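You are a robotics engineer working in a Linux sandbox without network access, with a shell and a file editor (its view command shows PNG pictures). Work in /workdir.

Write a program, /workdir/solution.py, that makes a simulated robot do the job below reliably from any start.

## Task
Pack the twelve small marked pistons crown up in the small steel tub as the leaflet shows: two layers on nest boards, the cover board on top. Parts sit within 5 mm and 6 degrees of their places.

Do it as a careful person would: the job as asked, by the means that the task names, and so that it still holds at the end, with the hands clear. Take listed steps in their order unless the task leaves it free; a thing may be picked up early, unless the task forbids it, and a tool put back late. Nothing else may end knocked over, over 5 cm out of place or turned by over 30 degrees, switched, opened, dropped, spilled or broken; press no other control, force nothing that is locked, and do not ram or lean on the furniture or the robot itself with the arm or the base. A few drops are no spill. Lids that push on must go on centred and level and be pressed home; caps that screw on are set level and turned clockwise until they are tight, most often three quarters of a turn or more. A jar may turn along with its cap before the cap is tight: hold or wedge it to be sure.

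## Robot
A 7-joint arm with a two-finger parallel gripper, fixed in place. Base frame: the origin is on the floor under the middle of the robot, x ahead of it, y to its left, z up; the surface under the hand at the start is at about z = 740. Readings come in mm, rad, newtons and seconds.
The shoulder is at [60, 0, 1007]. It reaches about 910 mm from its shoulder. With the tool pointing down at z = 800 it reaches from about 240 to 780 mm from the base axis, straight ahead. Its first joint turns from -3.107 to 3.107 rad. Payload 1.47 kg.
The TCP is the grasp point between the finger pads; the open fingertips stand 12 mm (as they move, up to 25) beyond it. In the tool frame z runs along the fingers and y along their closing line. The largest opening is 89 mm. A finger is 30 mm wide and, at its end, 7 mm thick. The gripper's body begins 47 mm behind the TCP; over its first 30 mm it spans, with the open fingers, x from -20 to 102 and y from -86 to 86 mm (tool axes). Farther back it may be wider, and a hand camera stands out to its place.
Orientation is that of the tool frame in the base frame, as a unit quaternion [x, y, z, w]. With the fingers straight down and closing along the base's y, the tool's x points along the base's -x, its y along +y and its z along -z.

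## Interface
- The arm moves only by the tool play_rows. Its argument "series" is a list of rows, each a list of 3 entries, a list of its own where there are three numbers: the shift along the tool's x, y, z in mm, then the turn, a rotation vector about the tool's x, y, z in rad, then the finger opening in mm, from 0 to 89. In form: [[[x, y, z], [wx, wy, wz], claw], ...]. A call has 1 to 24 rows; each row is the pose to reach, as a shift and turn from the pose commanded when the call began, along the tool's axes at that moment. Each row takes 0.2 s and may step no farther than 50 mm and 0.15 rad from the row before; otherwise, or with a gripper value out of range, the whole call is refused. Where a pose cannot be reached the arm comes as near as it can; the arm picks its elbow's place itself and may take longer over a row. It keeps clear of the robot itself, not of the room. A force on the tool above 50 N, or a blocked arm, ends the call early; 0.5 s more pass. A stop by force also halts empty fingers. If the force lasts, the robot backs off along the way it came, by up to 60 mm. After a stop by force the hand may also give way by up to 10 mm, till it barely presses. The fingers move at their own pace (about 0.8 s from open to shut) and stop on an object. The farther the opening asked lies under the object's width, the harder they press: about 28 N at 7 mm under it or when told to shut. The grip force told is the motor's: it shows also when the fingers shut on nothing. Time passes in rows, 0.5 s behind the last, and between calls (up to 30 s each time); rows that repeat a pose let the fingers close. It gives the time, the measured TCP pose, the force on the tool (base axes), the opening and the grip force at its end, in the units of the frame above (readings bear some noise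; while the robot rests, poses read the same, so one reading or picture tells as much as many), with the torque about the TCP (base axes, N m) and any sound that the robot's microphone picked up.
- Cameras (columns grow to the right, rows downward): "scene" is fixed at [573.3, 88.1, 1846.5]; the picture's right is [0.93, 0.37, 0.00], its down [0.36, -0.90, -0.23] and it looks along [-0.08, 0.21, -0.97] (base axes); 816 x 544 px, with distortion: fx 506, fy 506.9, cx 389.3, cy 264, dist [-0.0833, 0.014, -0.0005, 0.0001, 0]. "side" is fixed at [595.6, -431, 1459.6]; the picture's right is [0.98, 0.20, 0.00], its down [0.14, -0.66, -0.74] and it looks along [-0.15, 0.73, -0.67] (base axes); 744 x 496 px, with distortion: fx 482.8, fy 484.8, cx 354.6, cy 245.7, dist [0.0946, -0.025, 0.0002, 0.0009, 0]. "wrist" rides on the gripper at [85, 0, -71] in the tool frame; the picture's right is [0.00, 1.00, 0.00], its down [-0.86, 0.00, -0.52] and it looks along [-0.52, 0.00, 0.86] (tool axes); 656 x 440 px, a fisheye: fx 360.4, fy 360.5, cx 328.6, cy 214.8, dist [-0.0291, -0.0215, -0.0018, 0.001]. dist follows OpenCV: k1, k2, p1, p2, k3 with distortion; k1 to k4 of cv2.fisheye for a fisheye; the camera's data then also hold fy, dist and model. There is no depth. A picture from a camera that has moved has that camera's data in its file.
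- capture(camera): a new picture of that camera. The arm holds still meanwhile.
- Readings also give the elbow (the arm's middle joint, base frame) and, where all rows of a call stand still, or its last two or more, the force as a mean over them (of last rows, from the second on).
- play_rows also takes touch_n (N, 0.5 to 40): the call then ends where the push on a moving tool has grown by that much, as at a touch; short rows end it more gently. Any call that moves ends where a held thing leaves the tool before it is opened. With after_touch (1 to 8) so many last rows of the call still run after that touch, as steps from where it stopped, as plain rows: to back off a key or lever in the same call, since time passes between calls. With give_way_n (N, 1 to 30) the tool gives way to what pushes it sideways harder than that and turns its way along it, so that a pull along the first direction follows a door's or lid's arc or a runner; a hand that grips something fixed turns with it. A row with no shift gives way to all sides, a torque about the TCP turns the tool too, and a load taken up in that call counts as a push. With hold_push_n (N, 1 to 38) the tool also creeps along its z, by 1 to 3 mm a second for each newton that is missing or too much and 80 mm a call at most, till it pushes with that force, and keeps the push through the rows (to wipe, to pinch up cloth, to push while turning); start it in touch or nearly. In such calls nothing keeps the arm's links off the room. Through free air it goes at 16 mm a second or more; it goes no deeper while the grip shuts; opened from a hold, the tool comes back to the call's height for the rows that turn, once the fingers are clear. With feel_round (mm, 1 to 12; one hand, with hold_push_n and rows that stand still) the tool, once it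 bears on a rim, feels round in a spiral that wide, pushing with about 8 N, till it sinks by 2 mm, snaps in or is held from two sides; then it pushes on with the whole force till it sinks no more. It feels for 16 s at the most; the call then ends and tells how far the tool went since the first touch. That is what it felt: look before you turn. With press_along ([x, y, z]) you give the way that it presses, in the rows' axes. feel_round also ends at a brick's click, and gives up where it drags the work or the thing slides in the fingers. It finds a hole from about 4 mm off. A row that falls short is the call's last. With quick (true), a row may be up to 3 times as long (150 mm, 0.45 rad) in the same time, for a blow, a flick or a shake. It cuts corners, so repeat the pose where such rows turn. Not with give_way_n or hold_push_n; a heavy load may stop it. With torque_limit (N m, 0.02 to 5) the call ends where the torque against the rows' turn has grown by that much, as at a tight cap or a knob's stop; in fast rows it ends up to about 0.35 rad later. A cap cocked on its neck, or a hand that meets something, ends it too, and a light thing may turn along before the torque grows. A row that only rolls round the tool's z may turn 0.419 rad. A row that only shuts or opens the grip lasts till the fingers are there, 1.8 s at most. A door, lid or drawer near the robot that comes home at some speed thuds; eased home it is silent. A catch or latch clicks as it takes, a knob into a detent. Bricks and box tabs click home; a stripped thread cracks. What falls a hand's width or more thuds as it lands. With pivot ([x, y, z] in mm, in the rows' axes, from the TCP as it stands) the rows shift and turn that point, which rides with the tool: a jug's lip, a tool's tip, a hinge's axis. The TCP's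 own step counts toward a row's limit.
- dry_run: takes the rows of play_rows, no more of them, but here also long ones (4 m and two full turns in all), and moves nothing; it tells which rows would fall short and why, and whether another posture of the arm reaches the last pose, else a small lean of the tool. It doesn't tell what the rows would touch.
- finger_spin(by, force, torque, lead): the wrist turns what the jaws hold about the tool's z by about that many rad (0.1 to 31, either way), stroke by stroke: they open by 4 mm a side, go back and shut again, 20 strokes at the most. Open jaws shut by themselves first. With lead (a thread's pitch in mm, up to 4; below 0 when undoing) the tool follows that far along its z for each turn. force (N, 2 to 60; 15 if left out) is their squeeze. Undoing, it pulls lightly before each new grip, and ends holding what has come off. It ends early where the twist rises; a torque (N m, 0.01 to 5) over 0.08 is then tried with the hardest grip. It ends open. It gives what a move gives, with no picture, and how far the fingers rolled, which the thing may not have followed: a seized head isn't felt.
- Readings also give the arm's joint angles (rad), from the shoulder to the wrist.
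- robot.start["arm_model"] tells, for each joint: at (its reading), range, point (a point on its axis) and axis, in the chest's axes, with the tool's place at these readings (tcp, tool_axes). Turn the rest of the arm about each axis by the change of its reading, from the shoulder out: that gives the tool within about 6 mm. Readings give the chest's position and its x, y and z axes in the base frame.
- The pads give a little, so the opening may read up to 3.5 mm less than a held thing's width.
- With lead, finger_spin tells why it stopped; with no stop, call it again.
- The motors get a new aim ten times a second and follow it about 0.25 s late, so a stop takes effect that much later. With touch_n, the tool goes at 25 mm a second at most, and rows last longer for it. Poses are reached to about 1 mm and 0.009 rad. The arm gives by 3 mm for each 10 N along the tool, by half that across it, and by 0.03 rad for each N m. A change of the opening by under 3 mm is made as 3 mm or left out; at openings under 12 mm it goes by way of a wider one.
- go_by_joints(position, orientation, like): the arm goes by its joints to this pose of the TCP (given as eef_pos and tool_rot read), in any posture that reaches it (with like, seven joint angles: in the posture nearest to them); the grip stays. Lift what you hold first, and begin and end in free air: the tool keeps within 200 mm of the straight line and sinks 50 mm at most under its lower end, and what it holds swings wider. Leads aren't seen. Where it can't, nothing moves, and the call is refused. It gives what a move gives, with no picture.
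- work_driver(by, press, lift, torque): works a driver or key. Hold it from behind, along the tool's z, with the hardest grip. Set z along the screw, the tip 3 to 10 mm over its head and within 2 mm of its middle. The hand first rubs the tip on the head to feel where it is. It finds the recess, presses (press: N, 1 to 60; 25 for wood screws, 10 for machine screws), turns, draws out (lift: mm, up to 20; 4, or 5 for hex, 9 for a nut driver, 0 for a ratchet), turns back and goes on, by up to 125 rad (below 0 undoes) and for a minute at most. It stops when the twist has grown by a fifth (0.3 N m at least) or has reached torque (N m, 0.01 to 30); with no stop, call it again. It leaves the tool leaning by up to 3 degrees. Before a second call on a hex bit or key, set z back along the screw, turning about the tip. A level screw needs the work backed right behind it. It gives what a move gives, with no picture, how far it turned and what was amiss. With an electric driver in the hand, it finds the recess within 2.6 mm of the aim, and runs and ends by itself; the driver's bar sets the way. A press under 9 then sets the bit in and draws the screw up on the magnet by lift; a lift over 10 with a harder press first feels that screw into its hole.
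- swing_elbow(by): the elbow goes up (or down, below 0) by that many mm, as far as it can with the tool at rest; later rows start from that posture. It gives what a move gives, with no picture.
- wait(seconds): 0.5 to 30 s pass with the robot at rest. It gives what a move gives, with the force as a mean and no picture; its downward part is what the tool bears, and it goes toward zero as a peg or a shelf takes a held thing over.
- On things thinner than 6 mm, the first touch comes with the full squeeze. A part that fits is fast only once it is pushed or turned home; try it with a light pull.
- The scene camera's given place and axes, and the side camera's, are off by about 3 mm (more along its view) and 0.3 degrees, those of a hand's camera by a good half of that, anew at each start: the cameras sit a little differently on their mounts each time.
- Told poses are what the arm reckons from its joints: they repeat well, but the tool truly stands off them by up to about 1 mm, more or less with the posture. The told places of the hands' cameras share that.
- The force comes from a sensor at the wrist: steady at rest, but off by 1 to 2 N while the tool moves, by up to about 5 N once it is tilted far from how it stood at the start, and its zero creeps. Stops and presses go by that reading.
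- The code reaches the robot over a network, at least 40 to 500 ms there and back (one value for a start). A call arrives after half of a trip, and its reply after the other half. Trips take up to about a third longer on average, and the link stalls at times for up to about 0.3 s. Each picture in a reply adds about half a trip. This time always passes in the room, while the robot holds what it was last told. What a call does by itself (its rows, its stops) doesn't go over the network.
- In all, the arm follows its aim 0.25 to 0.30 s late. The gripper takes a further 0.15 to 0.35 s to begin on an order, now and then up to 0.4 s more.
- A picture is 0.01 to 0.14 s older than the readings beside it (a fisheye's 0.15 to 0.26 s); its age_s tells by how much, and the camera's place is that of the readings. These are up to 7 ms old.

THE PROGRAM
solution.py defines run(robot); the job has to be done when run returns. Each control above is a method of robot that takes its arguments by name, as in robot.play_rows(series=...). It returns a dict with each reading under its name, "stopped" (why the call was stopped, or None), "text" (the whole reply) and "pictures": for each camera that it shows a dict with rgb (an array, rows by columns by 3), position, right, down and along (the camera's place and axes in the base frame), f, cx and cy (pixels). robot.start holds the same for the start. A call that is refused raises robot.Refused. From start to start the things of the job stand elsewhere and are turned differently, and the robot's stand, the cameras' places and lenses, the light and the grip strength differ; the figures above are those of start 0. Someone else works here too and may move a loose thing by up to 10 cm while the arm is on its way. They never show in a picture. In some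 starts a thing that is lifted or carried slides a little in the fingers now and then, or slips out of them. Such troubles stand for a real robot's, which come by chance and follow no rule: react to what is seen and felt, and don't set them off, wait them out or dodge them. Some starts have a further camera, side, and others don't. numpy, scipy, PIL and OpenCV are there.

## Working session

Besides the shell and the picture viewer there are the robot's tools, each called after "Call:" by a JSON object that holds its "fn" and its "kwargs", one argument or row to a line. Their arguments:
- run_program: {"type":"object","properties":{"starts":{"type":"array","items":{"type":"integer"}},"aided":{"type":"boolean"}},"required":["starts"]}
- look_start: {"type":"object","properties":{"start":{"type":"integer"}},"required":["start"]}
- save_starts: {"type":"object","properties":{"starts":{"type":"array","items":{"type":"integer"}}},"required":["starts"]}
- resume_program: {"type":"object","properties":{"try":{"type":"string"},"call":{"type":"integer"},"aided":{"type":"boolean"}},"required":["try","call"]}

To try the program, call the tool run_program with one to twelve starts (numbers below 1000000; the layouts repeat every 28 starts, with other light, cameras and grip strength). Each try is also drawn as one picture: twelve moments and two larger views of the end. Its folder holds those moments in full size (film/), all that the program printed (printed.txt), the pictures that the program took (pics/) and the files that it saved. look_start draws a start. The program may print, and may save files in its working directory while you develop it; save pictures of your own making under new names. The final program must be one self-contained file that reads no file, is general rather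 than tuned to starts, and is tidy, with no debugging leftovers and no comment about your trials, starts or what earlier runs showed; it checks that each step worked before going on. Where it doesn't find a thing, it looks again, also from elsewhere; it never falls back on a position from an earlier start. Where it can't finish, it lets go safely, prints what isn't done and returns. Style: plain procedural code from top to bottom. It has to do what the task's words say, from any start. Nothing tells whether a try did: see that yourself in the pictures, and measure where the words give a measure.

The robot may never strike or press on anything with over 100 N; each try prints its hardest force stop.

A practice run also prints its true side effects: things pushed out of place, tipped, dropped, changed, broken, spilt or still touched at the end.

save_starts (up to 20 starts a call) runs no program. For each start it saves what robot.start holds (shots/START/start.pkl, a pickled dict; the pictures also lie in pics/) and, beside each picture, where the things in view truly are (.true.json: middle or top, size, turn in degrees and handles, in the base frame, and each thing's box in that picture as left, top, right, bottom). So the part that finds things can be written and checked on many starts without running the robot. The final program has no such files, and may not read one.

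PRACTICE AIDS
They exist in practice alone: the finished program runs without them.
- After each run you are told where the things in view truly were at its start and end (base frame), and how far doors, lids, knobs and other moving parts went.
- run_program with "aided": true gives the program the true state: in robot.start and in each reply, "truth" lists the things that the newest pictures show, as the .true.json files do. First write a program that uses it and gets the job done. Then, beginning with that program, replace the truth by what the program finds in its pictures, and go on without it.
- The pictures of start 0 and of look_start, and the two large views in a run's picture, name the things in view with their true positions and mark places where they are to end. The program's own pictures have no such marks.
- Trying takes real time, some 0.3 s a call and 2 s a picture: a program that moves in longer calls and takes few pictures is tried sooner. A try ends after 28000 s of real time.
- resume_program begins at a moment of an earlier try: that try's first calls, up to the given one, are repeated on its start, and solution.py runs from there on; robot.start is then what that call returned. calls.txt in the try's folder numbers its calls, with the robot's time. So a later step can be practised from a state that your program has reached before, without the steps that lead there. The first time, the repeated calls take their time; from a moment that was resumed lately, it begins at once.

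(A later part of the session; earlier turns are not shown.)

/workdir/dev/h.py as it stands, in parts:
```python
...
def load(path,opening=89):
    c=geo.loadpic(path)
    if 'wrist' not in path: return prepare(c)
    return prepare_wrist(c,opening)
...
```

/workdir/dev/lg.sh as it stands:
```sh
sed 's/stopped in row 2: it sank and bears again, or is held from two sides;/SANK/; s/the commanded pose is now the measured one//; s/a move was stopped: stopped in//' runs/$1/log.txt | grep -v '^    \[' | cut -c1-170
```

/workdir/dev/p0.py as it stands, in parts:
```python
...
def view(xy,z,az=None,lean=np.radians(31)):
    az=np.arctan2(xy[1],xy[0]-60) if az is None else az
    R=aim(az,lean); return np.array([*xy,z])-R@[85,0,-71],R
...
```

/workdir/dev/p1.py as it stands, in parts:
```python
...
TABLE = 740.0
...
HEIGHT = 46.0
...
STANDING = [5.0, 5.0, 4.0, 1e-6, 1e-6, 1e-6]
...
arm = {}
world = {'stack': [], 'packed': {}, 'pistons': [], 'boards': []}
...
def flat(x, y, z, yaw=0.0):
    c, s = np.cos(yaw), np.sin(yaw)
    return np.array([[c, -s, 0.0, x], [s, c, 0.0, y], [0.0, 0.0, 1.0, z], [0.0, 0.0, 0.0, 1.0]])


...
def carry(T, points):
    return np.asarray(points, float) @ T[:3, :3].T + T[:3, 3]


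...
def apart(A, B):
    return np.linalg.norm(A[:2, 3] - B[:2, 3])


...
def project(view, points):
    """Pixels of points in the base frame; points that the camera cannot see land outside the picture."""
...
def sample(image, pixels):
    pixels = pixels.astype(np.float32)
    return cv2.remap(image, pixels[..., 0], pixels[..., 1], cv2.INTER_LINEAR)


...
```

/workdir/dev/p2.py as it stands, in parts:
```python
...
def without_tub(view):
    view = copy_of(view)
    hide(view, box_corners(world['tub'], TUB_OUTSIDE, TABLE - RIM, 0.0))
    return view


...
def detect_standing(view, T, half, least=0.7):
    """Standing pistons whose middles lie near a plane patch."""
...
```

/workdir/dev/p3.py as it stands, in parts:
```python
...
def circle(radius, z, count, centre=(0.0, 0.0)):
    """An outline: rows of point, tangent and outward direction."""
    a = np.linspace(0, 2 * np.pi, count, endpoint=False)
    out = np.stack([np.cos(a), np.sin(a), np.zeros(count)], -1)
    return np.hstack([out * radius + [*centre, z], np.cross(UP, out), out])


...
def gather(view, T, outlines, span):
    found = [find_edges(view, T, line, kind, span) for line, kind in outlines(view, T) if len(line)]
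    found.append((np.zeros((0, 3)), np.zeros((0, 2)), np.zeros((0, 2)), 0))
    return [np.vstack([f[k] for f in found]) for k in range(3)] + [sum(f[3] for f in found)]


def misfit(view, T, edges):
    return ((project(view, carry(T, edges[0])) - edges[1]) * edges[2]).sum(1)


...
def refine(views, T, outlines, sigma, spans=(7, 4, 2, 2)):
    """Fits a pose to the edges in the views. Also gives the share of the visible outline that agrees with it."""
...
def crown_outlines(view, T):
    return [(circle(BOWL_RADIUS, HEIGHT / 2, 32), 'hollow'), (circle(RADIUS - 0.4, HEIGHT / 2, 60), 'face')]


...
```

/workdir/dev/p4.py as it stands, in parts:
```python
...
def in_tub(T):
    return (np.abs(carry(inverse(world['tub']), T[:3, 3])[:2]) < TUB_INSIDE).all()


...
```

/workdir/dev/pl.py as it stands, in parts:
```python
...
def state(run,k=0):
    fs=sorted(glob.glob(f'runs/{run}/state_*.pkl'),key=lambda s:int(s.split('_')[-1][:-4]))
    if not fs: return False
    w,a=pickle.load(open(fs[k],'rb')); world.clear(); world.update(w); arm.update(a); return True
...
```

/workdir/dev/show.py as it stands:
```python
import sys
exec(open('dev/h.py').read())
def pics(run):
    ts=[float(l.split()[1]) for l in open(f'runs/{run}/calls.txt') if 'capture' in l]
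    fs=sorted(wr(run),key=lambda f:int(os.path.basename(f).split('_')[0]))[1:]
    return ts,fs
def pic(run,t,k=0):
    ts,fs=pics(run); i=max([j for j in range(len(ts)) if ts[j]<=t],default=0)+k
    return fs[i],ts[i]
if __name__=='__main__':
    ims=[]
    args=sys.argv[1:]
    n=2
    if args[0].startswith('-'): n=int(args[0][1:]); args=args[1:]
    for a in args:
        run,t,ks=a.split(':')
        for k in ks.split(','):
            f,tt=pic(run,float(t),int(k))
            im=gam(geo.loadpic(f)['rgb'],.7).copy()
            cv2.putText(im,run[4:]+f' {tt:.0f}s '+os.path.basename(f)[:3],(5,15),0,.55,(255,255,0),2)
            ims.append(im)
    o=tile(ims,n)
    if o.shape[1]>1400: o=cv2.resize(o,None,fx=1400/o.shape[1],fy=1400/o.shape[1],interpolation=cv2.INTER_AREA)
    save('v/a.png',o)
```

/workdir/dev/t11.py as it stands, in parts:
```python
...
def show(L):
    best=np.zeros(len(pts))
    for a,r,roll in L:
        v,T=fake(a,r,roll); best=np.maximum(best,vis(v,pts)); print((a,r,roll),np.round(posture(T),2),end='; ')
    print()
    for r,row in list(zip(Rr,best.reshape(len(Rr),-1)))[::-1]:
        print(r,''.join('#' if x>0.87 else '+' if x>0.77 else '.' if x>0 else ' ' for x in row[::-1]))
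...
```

Call:
{"fn": "run_program", "kwargs": {
  "starts": [46,48,52,56,57,58,59,60,61,62,63,64]
}}

```text
start 46: the program ran to its end; ended at 1109 s after 469 calls; force stops 0; side effects: none; picture: runs/019_start46/film.png
truly, at the start (base frame, mm): 
truly, at the end (base frame, mm): small steel tub middle [500.0, 501.0, 794.0], turned -49.0 degrees; nest board middle [500.0, 502.0, 762.0], turned -48.0 degrees; small marked piston middle [476.0, 591.0, 770.0], turned -102.0 degrees; small marked piston middle [585.0, 468.0, 770.0], turned -89.0 degrees; small marked piston middle [473.0, 590.0, 819.0], turned 65.0 degrees; small marked piston middle [467.0, 474.0, 819.0], turned 32.0 degrees; small marked piston middle [412.0, 536.0, 819.0], turned 108.0 degrees; small marked piston middle [581.0, 468.0, 819.0], turned -42.0 degrees; nest board middle [497.0, 501.0, 811.0], turned -49.0 degrees; small marked piston middle [415.0, 537.0, 770.0], turned 137.0 degrees; small marked piston middle [528.0, 529.0, 819.0], turned -48.0 degrees; small marked piston middle [523.0, 414.0, 770.0], turned 160.0 degrees; small marked piston middle [470.0, 476.0, 770.0], turned -76.0 degrees; small marked piston middle [521.0, 414.0, 819.0], turned -74.0 degrees; small marked piston middle [531.0, 529.0, 770.0], turned 124.0 degrees; cover board middle [500.0, 501.0, 856.0], turned -48.0 degrees
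end (0, 0) ['the piston has slid in the fingers', ' row 9: the held thing left the to', 'the piston did not go into its poc']

start 48: the program ran to its end; ended at 1248 s after 523 calls; force stops 0; side effects: none; picture: runs/019_start48/film.png
truly, at the start (base frame, mm): small steel tub middle [506.0, 357.0, 794.0], turned -45.0 degrees; nest board middle [355.0, 616.0, 758.0], turned -45.0 degrees; small marked piston middle [123.0, 550.0, 763.0], turned 146.0 degrees; small marked piston middle [196.0, 492.0, 763.0], turned 95.0 degrees; small marked piston middle [276.0, 419.0, 763.0], turned 33.0 degrees; small marked piston middle [64.0, 465.0, 763.0], turned 91.0 degrees; small marked piston middle [109.0, 383.0, 763.0], turned 143.0 degrees; small marked piston middle [187.0, 342.0, 763.0], turned 170.0 degrees; nest board middle [734.0, 170.0, 758.0], turned -46.0 degrees; small marked piston middle [505.0, 99.0, 763.0], turned 36.0 degrees; small marked piston middle [599.0, 54.0, 763.0], turned 75.0 degrees; small marked piston middle [666.0, -35.0, 763.0], turned 141.0 degrees; small marked piston middle [437.0, 32.0, 763.0], turned 61.0 degrees; small marked piston middle [526.0, -21.0, 763.0], turned -137.0 degrees; small marked piston middle [606.0, -89.0, 763.0], turned -130.0 degrees; cover board middle [356.0, 206.0, 754.0], turned -47.0 degrees
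truly, at the end (base frame, mm): small steel tub middle [506.0, 357.0, 794.0], turned -45.0 degrees; nest board middle [508.0, 358.0, 811.0], turned 135.0 degrees; small marked piston middle [420.0, 389.0, 770.0], turned 115.0 degrees; small marked piston middle [536.0, 273.0, 770.0], turned 50.0 degrees; small marked piston middle [536.0, 390.0, 770.0], turned 35.0 degrees; small marked piston middle [536.0, 387.0, 819.0], turned 30.0 degrees; small marked piston middle [479.0, 329.0, 770.0], turned 98.0 degrees; small marked piston middle [423.0, 387.0, 819.0], turned -100.0 degrees; nest board middle [507.0, 359.0, 762.0], turned -45.0 degrees; small marked piston middle [597.0, 329.0, 819.0], turned -173.0 degrees; small marked piston middle [480.0, 330.0, 819.0], turned -38.0 degrees; small marked piston middle [480.0, 446.0, 770.0], turned -174.0 degrees; small marked piston middle [481.0, 445.0, 819.0], turned 105.0 degrees; small marked piston middle [539.0, 270.0, 819.0], turned -104.0 degrees; small marked piston middle [595.0, 330.0, 770.0], turned -82.0 degrees; cover board middle [507.0, 358.0, 856.0], turned -45.0 degrees
end (0, 0) [' row 7: the held thing left the to', ' row 6: the held thing left the to']

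start 52: the program ran to its end; ended at 804 s after 381 calls; force stops 0; side effects: none; picture: runs/019_start52/film.png
truly, at the start (base frame, mm): 
truly, at the end (base frame, mm): small steel tub middle [610.0, 407.0, 794.0], turned -42.0 degrees; nest board middle [609.0, 407.0, 762.0], turned -42.0 degrees; small marked piston middle [643.0, 322.0, 770.0], turned 136.0 degrees; small marked piston middle [636.0, 438.0, 770.0], turned -14.0 degrees; small marked piston middle [575.0, 493.0, 819.0], turned 16.0 degrees; small marked piston middle [642.0, 321.0, 819.0], turned -49.0 degrees; small marked piston middle [521.0, 432.0, 819.0], turned 109.0 degrees; small marked piston middle [697.0, 382.0, 819.0], turned -168.0 degrees; nest board middle [609.0, 406.0, 811.0], turned 138.0 degrees; small marked piston middle [521.0, 432.0, 770.0], turned 108.0 degrees; small marked piston middle [581.0, 377.0, 819.0], turned -28.0 degrees; small marked piston middle [576.0, 492.0, 770.0], turned 7.0 degrees; small marked piston middle [582.0, 377.0, 770.0], turned -50.0 degrees; small marked piston middle [636.0, 437.0, 819.0], turned -167.0 degrees; small marked piston middle [697.0, 382.0, 770.0], turned 144.0 degrees; cover board middle [610.0, 408.0, 856.0], turned -42.0 degrees
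end (0, 0) []

start 56: the program ran to its end; ended at 840 s after 409 calls; force stops 0; side effects: none; picture: runs/019_start56/film.png
truly, at the start (base frame, mm): 
truly, at the end (base frame, mm): small steel tub middle [539.0, 464.0, 794.0], turned -52.0 degrees; nest board middle [539.0, 463.0, 762.0], turned -52.0 degrees; small marked piston middle [520.0, 553.0, 770.0], turned 107.0 degrees; small marked piston middle [555.0, 374.0, 770.0], turned -30.0 degrees; small marked piston middle [507.0, 438.0, 770.0], turned 26.0 degrees; small marked piston middle [571.0, 488.0, 819.0], turned 40.0 degrees; small marked piston middle [521.0, 553.0, 819.0], turned 106.0 degrees; small marked piston middle [623.0, 422.0, 819.0], turned -158.0 degrees; nest board middle [539.0, 462.0, 811.0], turned 128.0 degrees; small marked piston middle [570.0, 489.0, 770.0], turned -61.0 degrees; small marked piston middle [506.0, 439.0, 819.0], turned -75.0 degrees; small marked piston middle [457.0, 503.0, 770.0], turned -89.0 degrees; small marked piston middle [456.0, 502.0, 819.0], turned -140.0 degrees; small marked piston middle [557.0, 373.0, 819.0], turned -132.0 degrees; small marked piston middle [621.0, 423.0, 770.0], turned 24.0 degrees; cover board middle [539.0, 464.0, 856.0], turned -53.0 degrees
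end (0, 0) ['the fingers shut to 39.9 mm instea']

start 57: the program ran to its end; ended at 920 s after 386 calls; force stops 0; side effects: none; picture: runs/019_start57/film.png
truly, at the start (base frame, mm): small steel tub middle [589.0, 397.0, 794.0], turned -43.0 degrees; nest board middle [409.0, 626.0, 758.0], turned -140.0 degrees; small marked piston middle [169.0, 555.0, 763.0], turned -49.0 degrees; small marked piston middle [226.0, 497.0, 763.0], turned 6.0 degrees; small marked piston middle [310.0, 444.0, 763.0], turned 31.0 degrees; small marked piston middle [101.0, 500.0, 763.0], turned 103.0 degrees; small marked piston middle [175.0, 423.0, 763.0], turned 137.0 degrees; small marked piston middle [227.0, 348.0, 763.0], turned -167.0 degrees; nest board middle [799.0, 217.0, 758.0], turned 27.0 degrees; small marked piston middle [584.0, 155.0, 763.0], turned 43.0 degrees; small marked piston middle [671.0, 47.0, 763.0], turned 101.0 degrees; small marked piston middle [742.0, 1.0, 763.0], turned 146.0 degrees; small marked piston middle [512.0, 77.0, 763.0], turned 76.0 degrees; small marked piston middle [580.0, 18.0, 763.0], turned -136.0 degrees; small marked piston middle [637.0, -80.0, 763.0], turned 71.0 degrees; cover board middle [429.0, 247.0, 754.0], turned -45.0 degrees
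truly, at the end (base frame, mm): small steel tub middle [589.0, 397.0, 794.0], turned -43.0 degrees; nest board middle [588.0, 397.0, 762.0], turned 137.0 degrees; small marked piston middle [676.0, 370.0, 770.0], turned -63.0 degrees; small marked piston middle [616.0, 427.0, 770.0], turned -22.0 degrees; small marked piston middle [561.0, 366.0, 770.0], turned 3.0 degrees; small marked piston middle [621.0, 310.0, 819.0], turned 12.0 degrees; small marked piston middle [502.0, 424.0, 819.0], turned 109.0 degrees; small marked piston middle [677.0, 372.0, 819.0], turned -94.0 degrees; nest board middle [589.0, 398.0, 811.0], turned -44.0 degrees; small marked piston middle [620.0, 312.0, 770.0], turned -31.0 degrees; small marked piston middle [562.0, 369.0, 819.0], turned -100.0 degrees; small marked piston middle [556.0, 483.0, 770.0], turned 148.0 degrees; small marked piston middle [559.0, 483.0, 819.0], turned 108.0 degrees; small marked piston middle [617.0, 427.0, 819.0], turned -125.0 degrees; small marked piston middle [500.0, 423.0, 770.0], turned 132.0 degrees; cover board middle [588.0, 397.0, 856.0], turned -43.0 degrees
end (0, 0) []

start 58: the program ran to its end; ended at 1090 s after 478 calls; force stops 0; side effects: none; picture: runs/019_start58/film.png
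truly, at the start (base frame, mm): 
truly, at the end (base frame, mm): small steel tub middle [598.0, 334.0, 794.0], turned 56.0 degrees; nest board middle [598.0, 334.0, 762.0], turned -123.0 degrees; small marked piston middle [565.0, 356.0, 770.0], turned -145.0 degrees; small marked piston middle [677.0, 381.0, 770.0], turned -144.0 degrees; small marked piston middle [518.0, 288.0, 819.0], turned 30.0 degrees; small marked piston middle [678.0, 378.0, 819.0], turned 12.0 degrees; small marked piston middle [586.0, 242.0, 819.0], turned 6.0 degrees; small marked piston middle [610.0, 424.0, 819.0], turned -176.0 degrees; nest board middle [598.0, 333.0, 811.0], turned -124.0 degrees; small marked piston middle [609.0, 424.0, 770.0], turned -86.0 degrees; small marked piston middle [633.0, 310.0, 819.0], turned -43.0 degrees; small marked piston middle [519.0, 285.0, 770.0], turned -34.0 degrees; small marked piston middle [633.0, 311.0, 770.0], turned 169.0 degrees; small marked piston middle [565.0, 356.0, 819.0], turned 115.0 degrees; small marked piston middle [588.0, 243.0, 770.0], turned 112.0 degrees; cover board middle [597.0, 334.0, 856.0], turned 56.0 degrees
end (0, 0) [' row 6: the held thing left the to', 'the piston has slid in the fingers', 'the piston has slid in the fingers', ' row 3: the held thing left the to']

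start 59: the program ran to its end; ended at 856 s after 409 calls; force stops 0; side effects: none; picture: runs/019_start59/film.png
truly, at the start (base frame, mm): 
truly, at the end (base frame, mm): small steel tub middle [506.0, 430.0, 794.0], turned -43.0 degrees; nest board middle [507.0, 429.0, 811.0], turned 137.0 degrees; small marked piston middle [594.0, 401.0, 770.0], turned -35.0 degrees; small marked piston middle [536.0, 458.0, 770.0], turned -13.0 degrees; small marked piston middle [476.0, 513.0, 770.0], turned -162.0 degrees; small marked piston middle [536.0, 460.0, 819.0], turned 45.0 degrees; small marked piston middle [476.0, 516.0, 819.0], turned 102.0 degrees; small marked piston middle [596.0, 403.0, 819.0], turned -139.0 degrees; nest board middle [507.0, 429.0, 762.0], turned -43.0 degrees; small marked piston middle [480.0, 399.0, 770.0], turned -64.0 degrees; small marked piston middle [479.0, 399.0, 819.0], turned -78.0 degrees; small marked piston middle [420.0, 455.0, 770.0], turned -110.0 degrees; small marked piston middle [420.0, 457.0, 819.0], turned 174.0 degrees; small marked piston middle [538.0, 343.0, 819.0], turned -107.0 degrees; small marked piston middle [539.0, 342.0, 770.0], turned 171.0 degrees; cover board middle [506.0, 430.0, 856.0], turned -43.0 degrees
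end (0, 0) [' row 4: the held thing left the to']

start 60: the program ran to its end; ended at 885 s after 359 calls; force stops 0; side effects: none; picture: runs/019_start60/film.png
truly, at the start (base frame, mm): 
truly, at the end (base frame, mm): 
end (2, 10) []

start 61: the program ran to its end; ended at 872 s after 385 calls; force stops 0; side effects: none; picture: runs/019_start61/film.png
truly, at the start (base frame, mm): small steel tub middle [544.0, 450.0, 794.0], turned -55.0 degrees; nest board middle [322.0, 644.0, 758.0], turned -44.0 degrees; small marked piston middle [140.0, 607.0, 763.0], turned -29.0 degrees; small marked piston middle [203.0, 525.0, 763.0], turned -8.0 degrees; small marked piston middle [290.0, 455.0, 763.0], turned -33.0 degrees; small marked piston middle [66.0, 509.0, 763.0], turned 88.0 degrees; small marked piston middle [134.0, 460.0, 763.0], turned 146.0 degrees; small marked piston middle [207.0, 405.0, 763.0], turned -161.0 degrees; nest board middle [757.0, 218.0, 758.0], turned -56.0 degrees; small marked piston middle [547.0, 174.0, 763.0], turned -138.0 degrees; small marked piston middle [617.0, 114.0, 763.0], turned 69.0 degrees; small marked piston middle [670.0, 13.0, 763.0], turned -86.0 degrees; small marked piston middle [460.0, 115.0, 763.0], turned 130.0 degrees; small marked piston middle [532.0, 66.0, 763.0], turned -114.0 degrees; small marked piston middle [569.0, -53.0, 763.0], turned -171.0 degrees; cover board middle [379.0, 295.0, 754.0], turned -49.0 degrees
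truly, at the end (base frame, mm): small steel tub middle [544.0, 450.0, 794.0], turned -55.0 degrees; nest board middle [545.0, 450.0, 762.0], turned -55.0 degrees; small marked piston middle [530.0, 542.0, 770.0], turned -69.0 degrees; small marked piston middle [625.0, 407.0, 770.0], turned -48.0 degrees; small marked piston middle [511.0, 425.0, 770.0], turned -61.0 degrees; small marked piston middle [579.0, 474.0, 819.0], turned 53.0 degrees; small marked piston middle [532.0, 543.0, 819.0], turned 119.0 degrees; small marked piston middle [624.0, 407.0, 819.0], turned -83.0 degrees; nest board middle [544.0, 451.0, 811.0], turned 124.0 degrees; small marked piston middle [558.0, 359.0, 770.0], turned -149.0 degrees; small marked piston middle [511.0, 428.0, 819.0], turned -63.0 degrees; small marked piston middle [464.0, 494.0, 770.0], turned -36.0 degrees; small marked piston middle [464.0, 496.0, 819.0], turned -166.0 degrees; small marked piston middle [557.0, 361.0, 819.0], turned -159.0 degrees; small marked piston middle [579.0, 475.0, 770.0], turned -122.0 degrees; cover board middle [544.0, 450.0, 856.0], turned -55.0 degrees
end (0, 0) []

start 62: the program ran to its end; ended at 878 s after 402 calls; force stops 0; side effects: none; picture: runs/019_start62/film.png
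truly, at the start (base frame, mm): 
truly, at the end (base frame, mm): small steel tub middle [450.0, 577.0, 794.0], turned 144.0 degrees; nest board middle [450.0, 576.0, 811.0], turned 144.0 degrees; small marked piston middle [492.0, 495.0, 770.0], turned -163.0 degrees; small marked piston middle [539.0, 562.0, 770.0], turned 12.0 degrees; small marked piston middle [359.0, 591.0, 770.0], turned 28.0 degrees; small marked piston middle [473.0, 609.0, 819.0], turned 45.0 degrees; small marked piston middle [406.0, 657.0, 770.0], turned 108.0 degrees; small marked piston middle [407.0, 657.0, 819.0], turned -37.0 degrees; nest board middle [449.0, 576.0, 762.0], turned -36.0 degrees; small marked piston middle [473.0, 610.0, 770.0], turned 70.0 degrees; small marked piston middle [427.0, 543.0, 819.0], turned 2.0 degrees; small marked piston middle [427.0, 543.0, 770.0], turned -86.0 degrees; small marked piston middle [540.0, 561.0, 819.0], turned 179.0 degrees; small marked piston middle [359.0, 591.0, 819.0], turned -88.0 degrees; small marked piston middle [493.0, 495.0, 819.0], turned 14.0 degrees; cover board middle [450.0, 576.0, 856.0], turned 144.0 degrees
end (0, 0) []

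start 63: the program ran to its end; ended at 1028 s after 444 calls; force stops 0; side effects: none; picture: runs/019_start63/film.png
truly, at the start (base frame, mm): small steel tub middle [549.0, 395.0, 794.0], turned -60.0 degrees; nest board middle [315.0, 590.0, 758.0], turned -48.0 degrees; small marked piston middle [134.0, 519.0, 763.0], turned -56.0 degrees; small marked piston middle [191.0, 462.0, 763.0], turned 19.0 degrees; small marked piston middle [269.0, 400.0, 763.0], turned 42.0 degrees; small marked piston middle [70.0, 453.0, 763.0], turned 100.0 degrees; small marked piston middle [117.0, 386.0, 763.0], turned 140.0 degrees; small marked piston middle [195.0, 336.0, 763.0], turned -167.0 degrees; nest board middle [752.0, 162.0, 758.0], turned -56.0 degrees; small marked piston middle [535.0, 118.0, 763.0], turned 37.0 degrees; small marked piston middle [604.0, 48.0, 763.0], turned 82.0 degrees; small marked piston middle [660.0, -8.0, 763.0], turned 129.0 degrees; small marked piston middle [456.0, 45.0, 763.0], turned 176.0 degrees; small marked piston middle [522.0, -16.0, 763.0], turned -111.0 degrees; small marked piston middle [605.0, -78.0, 763.0], turned 71.0 degrees; cover board middle [359.0, 229.0, 754.0], turned 137.0 degrees
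truly, at the end (base frame, mm): small steel tub middle [414.0, 488.0, 794.0], turned -48.0 degrees; nest board middle [416.0, 489.0, 762.0], turned -48.0 degrees; small marked piston middle [501.0, 455.0, 770.0], turned -74.0 degrees; small marked piston middle [446.0, 516.0, 770.0], turned -12.0 degrees; small marked piston middle [386.0, 460.0, 770.0], turned -111.0 degrees; small marked piston middle [438.0, 401.0, 819.0], turned -18.0 degrees; small marked piston middle [329.0, 524.0, 819.0], turned 122.0 degrees; small marked piston middle [498.0, 455.0, 819.0], turned -127.0 degrees; nest board middle [413.0, 489.0, 811.0], turned 132.0 degrees; small marked piston middle [441.0, 400.0, 770.0], turned 55.0 degrees; small marked piston middle [382.0, 463.0, 819.0], turned -20.0 degrees; small marked piston middle [391.0, 577.0, 770.0], turned 126.0 degrees; small marked piston middle [390.0, 579.0, 819.0], turned -128.0 degrees; small marked piston middle [445.0, 516.0, 819.0], turned -147.0 degrees; small marked piston middle [331.0, 523.0, 770.0], turned 141.0 degrees; cover board middle [415.0, 487.0, 856.0], turned -48.0 degrees
While putting back: the arm fell short of a pose
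end (0, 0) ['the board cannot be made out in th', 'the piston has slid in the fingers']

start 64: the program ran to its end; ended at 955 s after 382 calls; force stops 0; side effects: none; picture: runs/019_start64/film.png
truly, at the start (base frame, mm): small steel tub middle [642.0, 372.0, 794.0], turned 56.0 degrees; nest board middle [451.0, 548.0, 758.0], turned -146.0 degrees; small marked piston middle [257.0, 463.0, 763.0], turned -145.0 degrees; small marked piston middle [322.0, 403.0, 763.0], turned 2.0 degrees; small marked piston middle [411.0, 312.0, 763.0], turned 45.0 degrees; small marked piston middle [203.0, 398.0, 763.0], turned 95.0 degrees; small marked piston middle [268.0, 311.0, 763.0], turned 148.0 degrees; small marked piston middle [346.0, 248.0, 763.0], turned 180.0 degrees; nest board middle [881.0, 193.0, 758.0], turned -58.0 degrees; small marked piston middle [725.0, 131.0, 763.0], turned 41.0 degrees; small marked piston middle [780.0, 54.0, 763.0], turned 85.0 degrees; small marked piston middle [858.0, -16.0, 763.0], turned 100.0 degrees; small marked piston middle [613.0, -8.0, 763.0], turned 133.0 degrees; small marked piston middle [773.0, -69.0, 763.0], turned -158.0 degrees; small marked piston middle [715.0, -124.0, 763.0], turned -133.0 degrees; cover board middle [509.0, 124.0, 754.0], turned -45.0 degrees
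truly, at the end (base frame, mm): small steel tub middle [642.0, 372.0, 794.0], turned 56.0 degrees; nest board middle [641.0, 371.0, 762.0], turned -124.0 degrees; small marked piston middle [607.0, 393.0, 770.0], turned -178.0 degrees; small marked piston middle [675.0, 348.0, 770.0], turned -31.0 degrees; small marked piston middle [564.0, 327.0, 819.0], turned 11.0 degrees; small marked piston middle [720.0, 420.0, 819.0], turned -16.0 degrees; small marked piston middle [632.0, 282.0, 819.0], turned 113.0 degrees; small marked piston middle [652.0, 463.0, 819.0], turned -95.0 degrees; nest board middle [642.0, 373.0, 811.0], turned -123.0 degrees; small marked piston middle [562.0, 326.0, 770.0], turned 110.0 degrees; small marked piston middle [675.0, 349.0, 819.0], turned -71.0 degrees; small marked piston middle [630.0, 279.0, 770.0], turned 52.0 degrees; small marked piston middle [720.0, 416.0, 770.0], turned 174.0 degrees; small marked piston middle [608.0, 395.0, 819.0], turned 174.0 degrees; small marked piston middle [652.0, 461.0, 770.0], turned -90.0 degrees; cover board middle [642.0, 372.0, 856.0], turned 56.0 degrees
end (0, 0) []
```

```bash
cd /workdir; sh dev/lg.sh 019_start60 | head -40; echo; sh dev/lg.sh 019_start63 | head -20; sed -n 18,45p runs/019_start63/trace.txt | cut -c1-230
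```

```text
tub 0.57 0.85 3 loose boards and duuuudduuuud in 5 views
nest: lean 8 width 6.0 share 1.00
  in hand 0.81 [ 1.7 -0.1 -0.4] [-0.2 -0.1 -0.1]
  in hand 0.85 [-0.1  0.  -0.3] [0.2 0.1 0. ]
  left 2.7 miss 0.9
nest: share 0.97 miss 1.8 [ 1.8 -0.4  0.3]
pocket 0 lean 24 tw -31  hand 0.72 [ 1.6 -0.3  1.2] 0.3   hand 0.75 [-0.   0.1 -0.2] -0.1 pocket 0.95 [1.1 0.3] left -0.2 [-0.1 -0.4] 
pocket 1 lean 24 tw 53  hand 0.72 [ 0.7  0.2 -0.3] -0.5   hand 0.75 [-0.2  0.1 -0.2] 0.2 pocket 0.93 [0.5 1. ] left 0.3 [-0.2 -0.8] 
pocket 2 lean 32 tw -118  hand 0.82 [ 0.  -0.1  1.7] 0.1   hand 0.76 [ 0.  -0.1 -0.2] -0.3 pocket 1.00 [-0.2 -1.1] left 0.3 [0.4 0.3] 
prepare fallen [552. 359.] [680.  -5.] True 65
examine [555. 360. 769.] [-0.14 -0.04  0.99] 0.96
  take fallen lean 36 opening 66
pocket 2 lean 32 tw -118  hand 0.93 [ 1.1 -0.8  0.4] -0.3   hand 0.75 [-0.3 -0.1 -1. ] -0.2 pocket 0.95 [-0.  -0.4] left -0.6 [-0.1 -0.2] 
prepare fallen [553. 358.] [317. 520.] True -65
examine [555. 361. 769.] [-0.12 -0.11  0.99] 0.96
  take fallen lean 36 opening 66
pocket 2 lean 32 tw -118  hand 0.65 [ 0.2  0.5 -0.6] -0.5   hand 0.72 [ 0.1 -0.1  0.4] 0.0 pocket 0.90 [-0.  -0.6] left -0.8 [-0.   0.2] 
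prepare fallen [553. 359.] [778.  52.] False -4
examine [555. 362. 769.] [-0.11 -0.14  0.98] 0.95
  take fallen lean 36 opening 65
pocket 2 lean 32 tw -118  hand 0.86 [ 0.1  0.7 -0.2] 0.3   hand 0.74 [-0.1 -0.  -0.4] -0.6 pocket 1.00 [-0.5 -0.7] left 0.0 [0. 0.] 
prepare fallen [554. 359.] [477. 587.] False -55
examine [556. 362. 771.] [-0.12 -0.11  0.99] 0.96
  take fallen lean 36 opening 66
pocket 2 lean 32 tw -118  hand 0.63 [-0.1  0.4  0.9] -0.2   hand 0.67 [ 0.  -0.   0.2] -0.1 pocket 1.00 [ 0.2 -0.9] left 0.2 [0.2 0.1] 
prepare fallen [553. 358.] [767. 138.] False -11
examine [556. 361. 768.] [-0.12 -0.13  0.98] 0.96
  take fallen lean 36 opening 66
pocket 2 lean 32 tw -118  hand 0.78 [0.7 0.1 0.1] 0.0   hand 0.75 [-0.1 -0.  -0.5] -0.1 pocket 1.00 [ 0.4 -1. ] left 0.2 [-0.1  0.2] 
prepare fallen [555. 359.] [379. 646.] False -64
examine [556. 361. 769.] [-0.08 -0.11  0.99] 0.95
  take fallen lean 36 opening 64
prepare down [227. 350.] [264. 413.] True 65
pocket 2 lean 32 tw -117  hand 0.85 [0.6 0.4 0.5] -0.0   hand 0.70 [ 0. -0. -0.] -0.2 pocket 1.00 [-0.5 -0.6] left -0.1 [0.  0.2] 
prepare fallen [555. 359.] [296. 395.] True 65
examine [557. 362. 769.] [-0.12 -0.11  0.99] 0.95
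  take fallen lean 36 opening 66

tub 0.78 0.81 3 loose boards and ududuuuduuud in 5 views
nest: lean 0 width 6.0 share 0.98
  in hand 0.86 [ 2.2  0.2 -1.1] [ 0.1 -0.1 -0. ]
  in hand 0.15 [-2.3  0.4 -0.5] [-1.8  4.6 -0.6]

Trouble: 86.0 the board cannot be made out in the hand
tub 0.78 0.96 tub 0.70 0.93 2 loose boards and uduuuuududud in 10 views
nest: share 0.99 miss 1.9 [ 1.5 -0.4  1.2]
pocket 0 lean 24 tw 27  hand 0.72 [ 0.8  0.5 -1.6] -0.3   hand 0.81 [-0.   0.1 -0.4] -0.1 pocket 0.97 [-1.3  0.4] left -0.2 [-0.2  0.9] 
pocket 1 lean 24 tw 115  hand 0.76 [ 0.8  0.1 -3.1] 0.2   hand 0.76 [-0.  -0.  -0.1] -0.1 pocket 0.82 [-0.9  1. ] left 0.3 [0.1 0.2] 
pocket 2 lean 32 tw -49  hand 0.77 [ 1.1  0.6 -2.2] -0.2   hand 0.78 [ 0.2 -0.   0.5] 0.0 pocket 0.97 [-1.3  0.1] left 3.1 [-0.1 -0.1] FEEL None [-0.5  0.9 -3.1] 
pocket 3 lean 32 tw -140  hand 0.87 [ -1.9  -0.3 -15.7] 0.5 
Trouble: 368.1 the piston has slid in the fingers
tub 0.73 0.78 2 loose boards and dududuuud in 5 views
pocket 3 lean 32 tw -140  hand 0.88 [-0.1  0.7  0.8] 0.3   hand 0.75 [-0.2  0.  -0.8] -0.8 pocket 0.95 [ 0.  -0.6] left 0.1 [ 0.2 -0.6] 
pocket 4 lean 0 tw -11  hand 0.80 [0.6 1.1 0.2] 0.9   hand 0.83 [-0.1  0.  -0.1] 0.1 pocket 1.00 [1.  0.6] left 2.7 [-0.4  0.1] FEEL SANK  [-0.7  3.5 -2.7] 
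pocket 5 lean 0 tw -12  hand 0.82 [ 0.1  0.2 -0.8] 0.6   hand 0.67 [-0.1  0.1 -0. ] 0.2 pocket 1.00 [-0.1  1. ] left 3.1 [0.3 0. ] FEEL SANK  [-0.2 -1.2 -2.9] 
nest: lean 0 width 6.0 share 1.00
  in hand 0.76 [-1.   0.4 -1.1] [-0.  -0.2  0.1]
  in hand 0.85 [ 0.2 -0.1 -0.3] [-0.5 -0.1 -0.1]
18 play calibrate>travel>glide t47.5 [360.3, 231.0, 903.8] h120 l-0 w14.0 F[-0.2, -0.2, 0.1] e[67.0, -30.0, 1303.0] n20 miss[0.7, -0.1, -0.2]
19 capt calibrate>look
20 play inspect_tub>look_into_tub>look_down>travel>glide t53.6 [482.2, 341.2, 1035.0] h-0 l31 w88.9 F[0.6, 0.1, 0.1] e[74.0, 3.0, 1304.0] n20 miss[0.6, 0.2, -0.4]
21 capt inspect_tub>look_into_tub>look_down>look
22 play pack_board>look_down>travel>glide t59.9 [284.3, 520.8, 953.5] h0 l31 w26.1 F[0.4, 0.4, 0.3] e[88.0, 62.0, 1297.0] n9 miss[-1.0, -0.2, -1.9]
23 capt pack_board>look_down>look
24 play pack_board>take>come_down>glide t64.0 [315.5, 588.3, 903.2] h65 l-0 w26.1 F[0.0, 0.0, -0.1] e[156.0, 198.0, 1207.0] n12 miss[0.4, -0.7, 0.2]
25 play pack_board>take>come_down>glide t67.5 [315.5, 588.6, 831.4] h65 l0 w26.1 F[0.2, -0.1, 0.0] e[164.0, 209.0, 1192.0] n3 miss[0.4, -0.4, 0.3]
26 play pack_board>take>feel_down t70.4 [315.1, 589.4, 781.1] h65 l0 w26.1 F[0.3, 0.0, 0.1] e[170.0, 220.0, 1174.0] n11 miss[-0.0, 0.4, 0.0]
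27 play pack_board>take>grasp>set_fingers t71.8 [315.4, 589.1, 781.4] h65 l-0 w5.9 F[0.0, -0.2, 0.0] e[170.0, 221.0, 1173.0] n1 miss[0.3, -0.3, 0.3]
28 play pack_board>travel>glide t75.7 [550.6, 393.7, 917.4] h82 l-0 w5.9 F[-0.1, -0.2, -0.6] e[222.0, 129.0, 1221.0] n15 miss[0.8, 0.4, -0.9]
29 capt pack_board>measure_board_in_hand>look
30 play pack_board>come_down>glide t77.0 [550.7, 392.4, 919.7] h81 l1 w5.9 F[0.2, -0.2, -0.5] e[218.0, 130.0, 1223.0] n2 miss[-0.4, 0.4, 0.8]
31 play pack_board>come_down>glide t78.5 [551.0, 391.7, 896.1] h82 l-0 w5.9 F[-0.1, -0.1, -0.4] e[221.0, 133.0, 1220.0] n1 miss[-0.1, -0.3, -0.8]
32 play pack_board>feel_down t81.9 [550.8, 391.7, 843.2] h82 l-1 w5.9 F[-0.6, 0.5, -0.4] e[230.0, 141.0, 1206.0] n22 miss[-0.3, -0.3, 53.3] ["stopped in row 14: the force on the tool changed by as much as was asked; the commanded 
33 play pack_board>feel_down t86.0 [551.5, 391.9, 827.3] h82 l0 w5.9 F[0.0, 0.0, 0.7] e[235.0, 142.0, 1202.0] n24 miss[0.6, 0.1, 12.5] ["stopped in row 17: the force on the tool changed by as much as was asked; the commanded pose 
34 capt pack_board>measure_board_in_hand>look
35 play let_go>travel>glide t89.8 [323.8, 582.5, 919.9] h66 l-3 w5.9 F[7.8, -5.5, 1.1] e[154.0, 196.0, 1210.0] n14 miss[6.8, -5.1, 0.3]
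36 play let_go>set_fingers t91.0 [315.9, 588.0, 919.8] h66 l-0 w12.9 F[-0.1, 0.0, 0.2] e[156.0, 194.0, 1211.0] n1 miss[-7.9, 5.5, -0.1]
37 play let_go t92.3 [316.3, 587.4, 959.1] h66 l-0 w12.9 F[0.0, 0.0, 0.1] e[154.0, 191.0, 1214.0] n3 miss[0.4, -0.6, -0.9]
38 go_b go_home>go_elbow_up t94.3 [549.6, 271.9, 1140.5] h0 l31 w12.9 F[0.2, 0.1, 0.6] e[75.0, 7.0, 1304.0]
39 play survey>look_down>travel>glide t98.3 [378.9, 314.4, 1145.6] h79 l31 w12.9 F[0.0, 0.1, 0.0] e[81.0, 2.0, 1304.0] n16 miss[-0.5, 0.9, 0.2]
40 capt survey>look_down>look
41 play survey>look_down>travel>glide t102.0 [363.7, 446.7, 1145.2] h-0 l31 w12.9 F[0.8, 0.4, 0.4] e[47.0, 6.0, 1304.0] n14 miss[0.6, 0.3, -0.2]
42 capt survey>look_down>look
43 play survey>look_down>travel>glide t104.5 [527.4, 288.1, 1144.7] h-0 l31 w12.9 F[0.2, 0.1, 0.5] e[64.0, 6.0, 1305.0] n8 miss[0.1, -1.2, -0.7]
44 capt survey>look_down>look
45 play survey>look_down>travel>glide t107.0 [624.5, 77.1, 1145.6] h0 l31 w12.9 F[0.3, 0.0, 0.7] e[87.0, 0.0, 1303.0] n8 miss[0.0, 0.8, 0.2]
```

View /workdir/runs/019_start63/film.png

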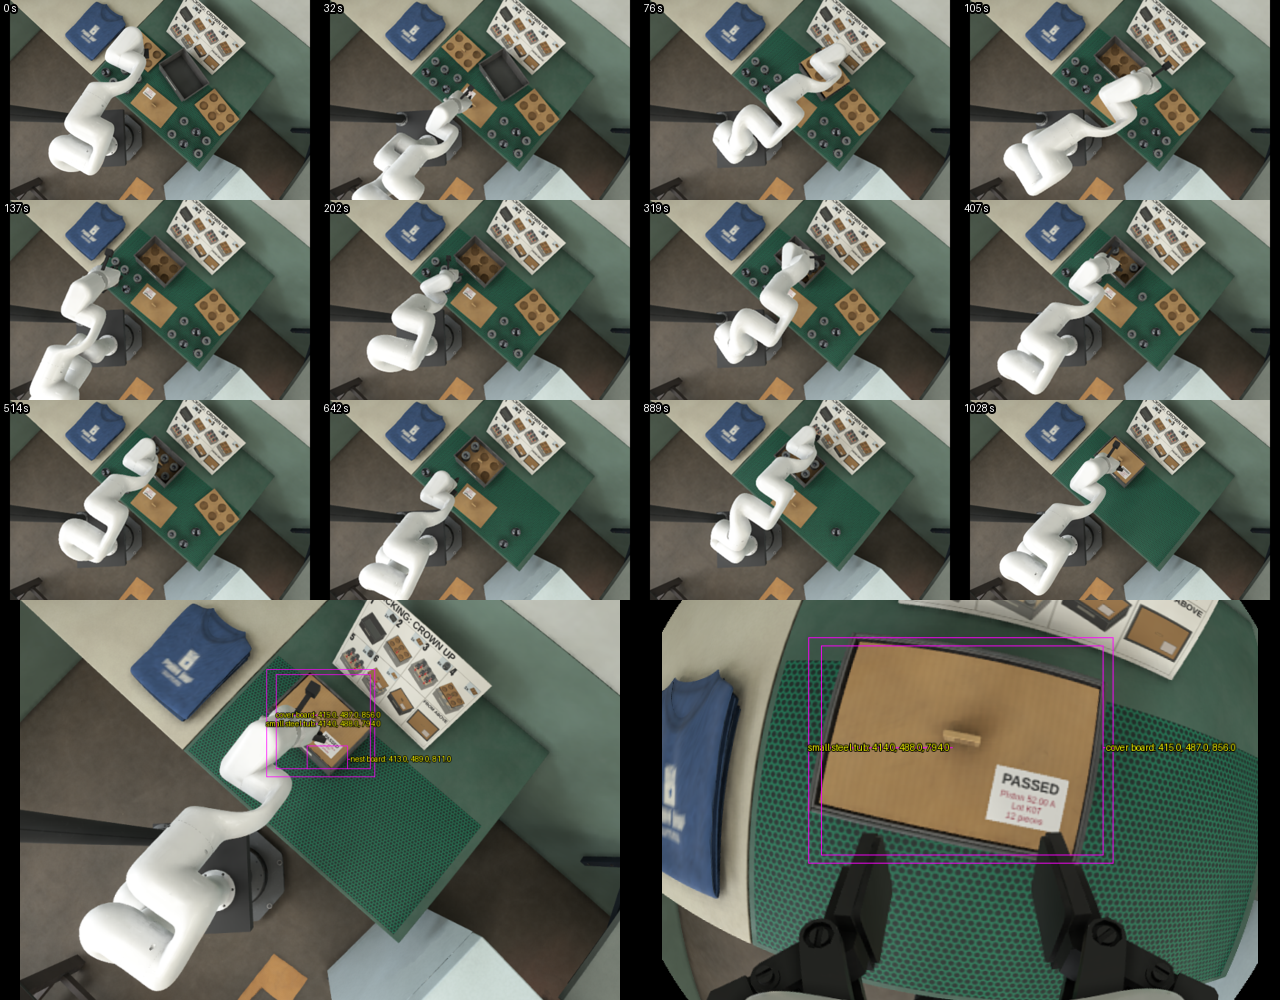

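```bash
cd /workdir && grep "^    \[" runs/019_start60/log.txt | head -5; grep -n "pack_piston>release" runs/019_start60/trace.txt | head -3 | cut -c1-120; T=$(grep "pack_piston>release" runs/019_start60/trace.txt | sed -n 3p | grep -o " t[0-9.]*" | cut -c3-); python3 dev/show.py -2 019_start63:87:-1,0 019_start60:$T:0,1
```

```text
    []
    [(0, [-0.6, -0.6, 0.4])]
    [(0, [-0.9, -0.7, 1.5]), (1, [-0.9, -1.0, 1.1])]
    [(0, [-0.7, -0.2, 0.7]), (1, [-1.2, -1.2, 1.9]), (2, [0.0, -0.9, -5.6])]
    [(0, [-0.5, -0.3, 0.1]), (1, [-0.9, -0.7, 0.2])]
50:50 play pack_piston>release>set_fingers t128.0 [644.6, 489.7, 791.1] h-31 l24 w56.0 F[-0.6, 0.2, -0.5] e[268.0, 185.0
68:68 play pack_piston>release>set_fingers t170.1 [584.5, 534.9, 793.2] h53 l24 w57.3 F[-0.1, 0.0, -0.5] e[289.0, 167.0,
86:86 play pack_piston>release>set_fingers t215.6 [552.2, 364.5, 790.3] h-118 l32 w56.3 F[-0.9, -0.1, 0.0] e[244.0, 205.
```

View /workdir/v/a.png

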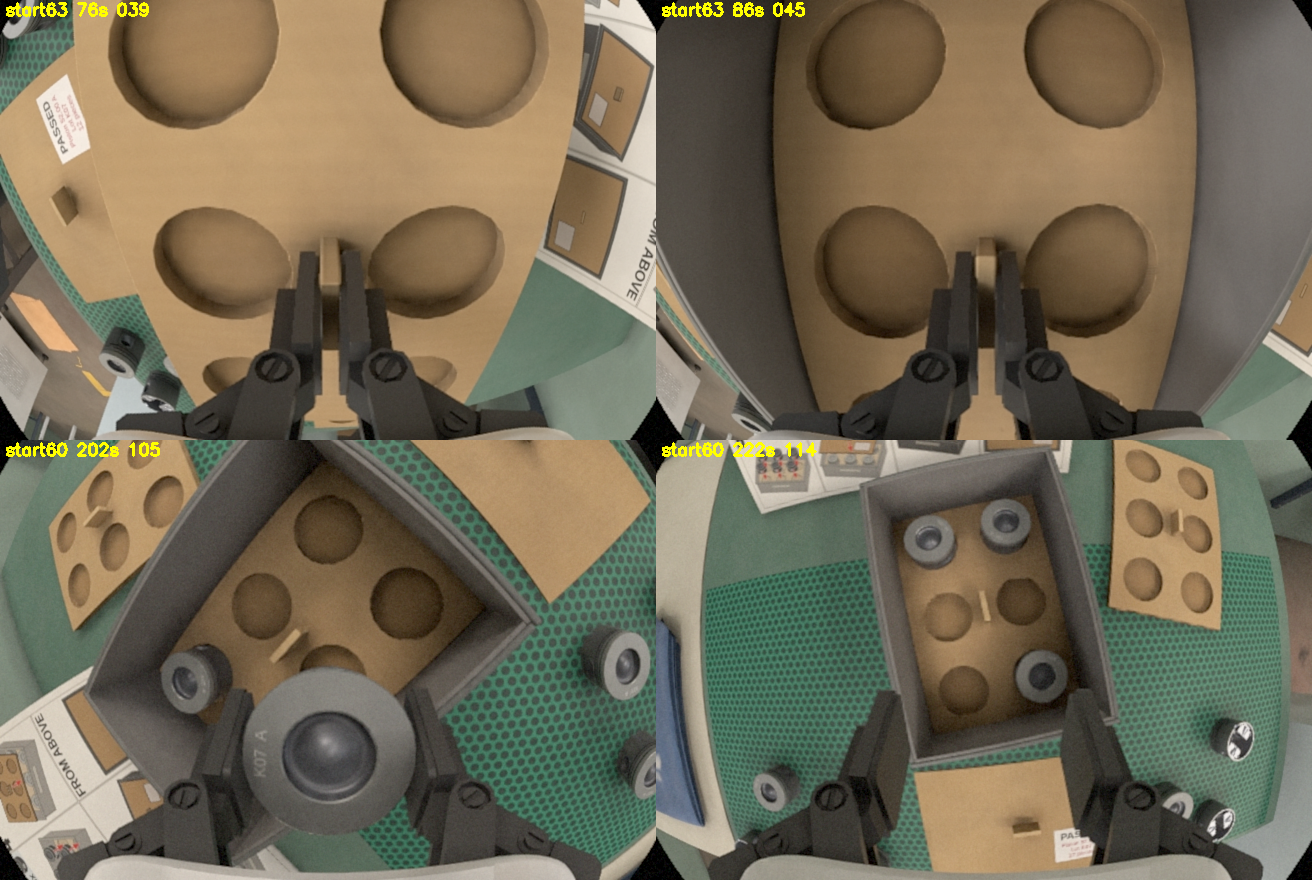

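```bash
cd /workdir && cat > /tmp/k.py <<'E'
exec(open('dev/show.py').read().split("if __name__")[0])
exec(open('dev/pl.py').read().split("if __name__")[0].split('\n',1)[1])
dbg=lambda *a,**k:None
rows=[]
def feats(view,T):
    P=np.array([circle(r, HEIGHT / 2, 48)[:, :3] for r in (17.5, 19.0, 20.5)])
    L=sample(view['light'], project(view, carry(T, P)))
    lo,hi=np.percentile(L,[10,90])
    l=np.log(L.mean(0)+3); F=np.fft.rfft(l)/24
    sp=np.sqrt((np.abs(F[2:9])**2).sum()/2)
    pose,sh=refine([view],T,crown_outlines,STANDING,(3,2,2))
    e=gather(view,pose,lambda v,T:crown_outlines(v,T)[:1],2); b=(np.abs(misfit(view,pose,e))<1.2).sum()/32
    return lo/hi,sp,b,L.mean()
for run in sys.argv[1:]:
    if not state(run): continue
    W=pickle.loads(pickle.dumps(world)); ts,fs=pics(run)
    known=[p for p in world['pistons'] if p['kind'] in('up','down')]
    if sum(p['kind']=='down' for p in known)==4:
      for f in fs[:5]:
        v=without_tub(load(f,14))
        for p in detect_standing(v,flat(*v['pose'][:2,3],TABLE+23),(390,390)):
            q=[k for k in known if apart(k['pose'],p['pose'])<15]
            if q: rows.append((run,'table',q[0]['kind'],p['steepness'],*feats(v,p['pose'])))
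    tr=[l for l in open(f'runs/{run}/trace.txt') if ' capt ' in l]
    sts=sorted(int(s.split('_')[-1][:-4]) for s in glob.glob(f'runs/{run}/state_*.pkl'))
    idx=[i for i,l in enumerate(tr) if 'look_into_tub' in l]
    for i in idx[2::3]:
        n=int(tr[i].split()[0]); later=[s for s in sts if s>=n]
        if not later: continue
        w,a=pickle.load(open(f'runs/{run}/state_{later[0]}.pkl','rb')); world.update(w); arm.update(a)
        v=load(fs[i],57)
        for p in list(world['packed'].values())+[p for p in world['pistons'] if in_tub(p['pose'])]:
            rows.append((run,'tub','up',1,*feats(v,p['pose'])))
pickle.dump(rows,open(f'/tmp/rows_{sys.argv[1]}.pkl','wb'))
E
(python3 /tmp/k.py $(cd runs; ls -d 018_*) &  python3 /tmp/k.py $(cd runs; ls -d 019_start5[6-9] 019_start6*); wait); python3 - <<'E'
import pickle,glob,numpy as np
R=sum((pickle.load(open(f,'rb')) for f in glob.glob('/tmp/rows_*.pkl')),[])
for w,k in (('table','up'),('table','down'),('tub','up')):
    A=np.array([r[4:] for r in R if r[1]==w and r[2]==k]); print(w,k,len(A)); print(np.round(np.percentile(A,[0,1,5,50,95,99,100],axis=0).T,2))
print([ (r[0],np.round(r[4:],2)) for r in R if r[2]=='up' and r[4]<.6])
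E
```

```text
table up 333
[[0.0000e+00 8.8000e-01 9.0000e-01 9.3000e-01 9.5000e-01 9.6000e-01
  9.6000e-01]
 [1.0000e-02 1.0000e-02 2.0000e-02 2.0000e-02 3.0000e-02 1.1000e-01
  8.9000e-01]
 [6.2000e-01 6.6000e-01 7.4000e-01 9.1000e-01 1.0000e+00 1.0000e+00
  1.0000e+00]
 [6.5460e+01 7.3630e+01 8.7080e+01 1.1593e+02 1.5634e+02 1.7819e+02
  2.0021e+02]]
table down 143
[[2.0000e-02 3.0000e-02 4.0000e-02 1.4000e-01 2.2000e-01 2.3000e-01
  2.8000e-01]
 [2.9000e-01 3.9000e-01 4.6000e-01 6.5000e-01 9.8000e-01 1.0400e+00
  1.0600e+00]
 [0.0000e+00 3.0000e-02 6.0000e-02 2.2000e-01 4.1000e-01 4.9000e-01
  5.3000e-01]
 [4.1470e+01 4.8110e+01 5.2040e+01 7.3650e+01 1.1010e+02 1.3838e+02
  1.4205e+02]]
tub up 317
[[5.9000e-01 6.1000e-01 6.5000e-01 9.1000e-01 9.4000e-01 9.5000e-01
  9.6000e-01]
 [1.0000e-02 2.0000e-02 2.0000e-02 3.0000e-02 4.0000e-02 5.0000e-02
  6.0000e-02]
 [6.9000e-01 7.2000e-01 8.1000e-01 9.4000e-01 1.0000e+00 1.0000e+00
  1.0000e+00]
 [4.0890e+01 4.9600e+01 5.6130e+01 8.9860e+01 1.2713e+02 1.4327e+02
  1.5251e+02]]
[('018_start46', array([ 0.  ,  0.89,  0.69, 65.46])), ('019_start63', array([5.90e-01, 4.00e-02, 1.00e+00, 5.33e+01]))]
```

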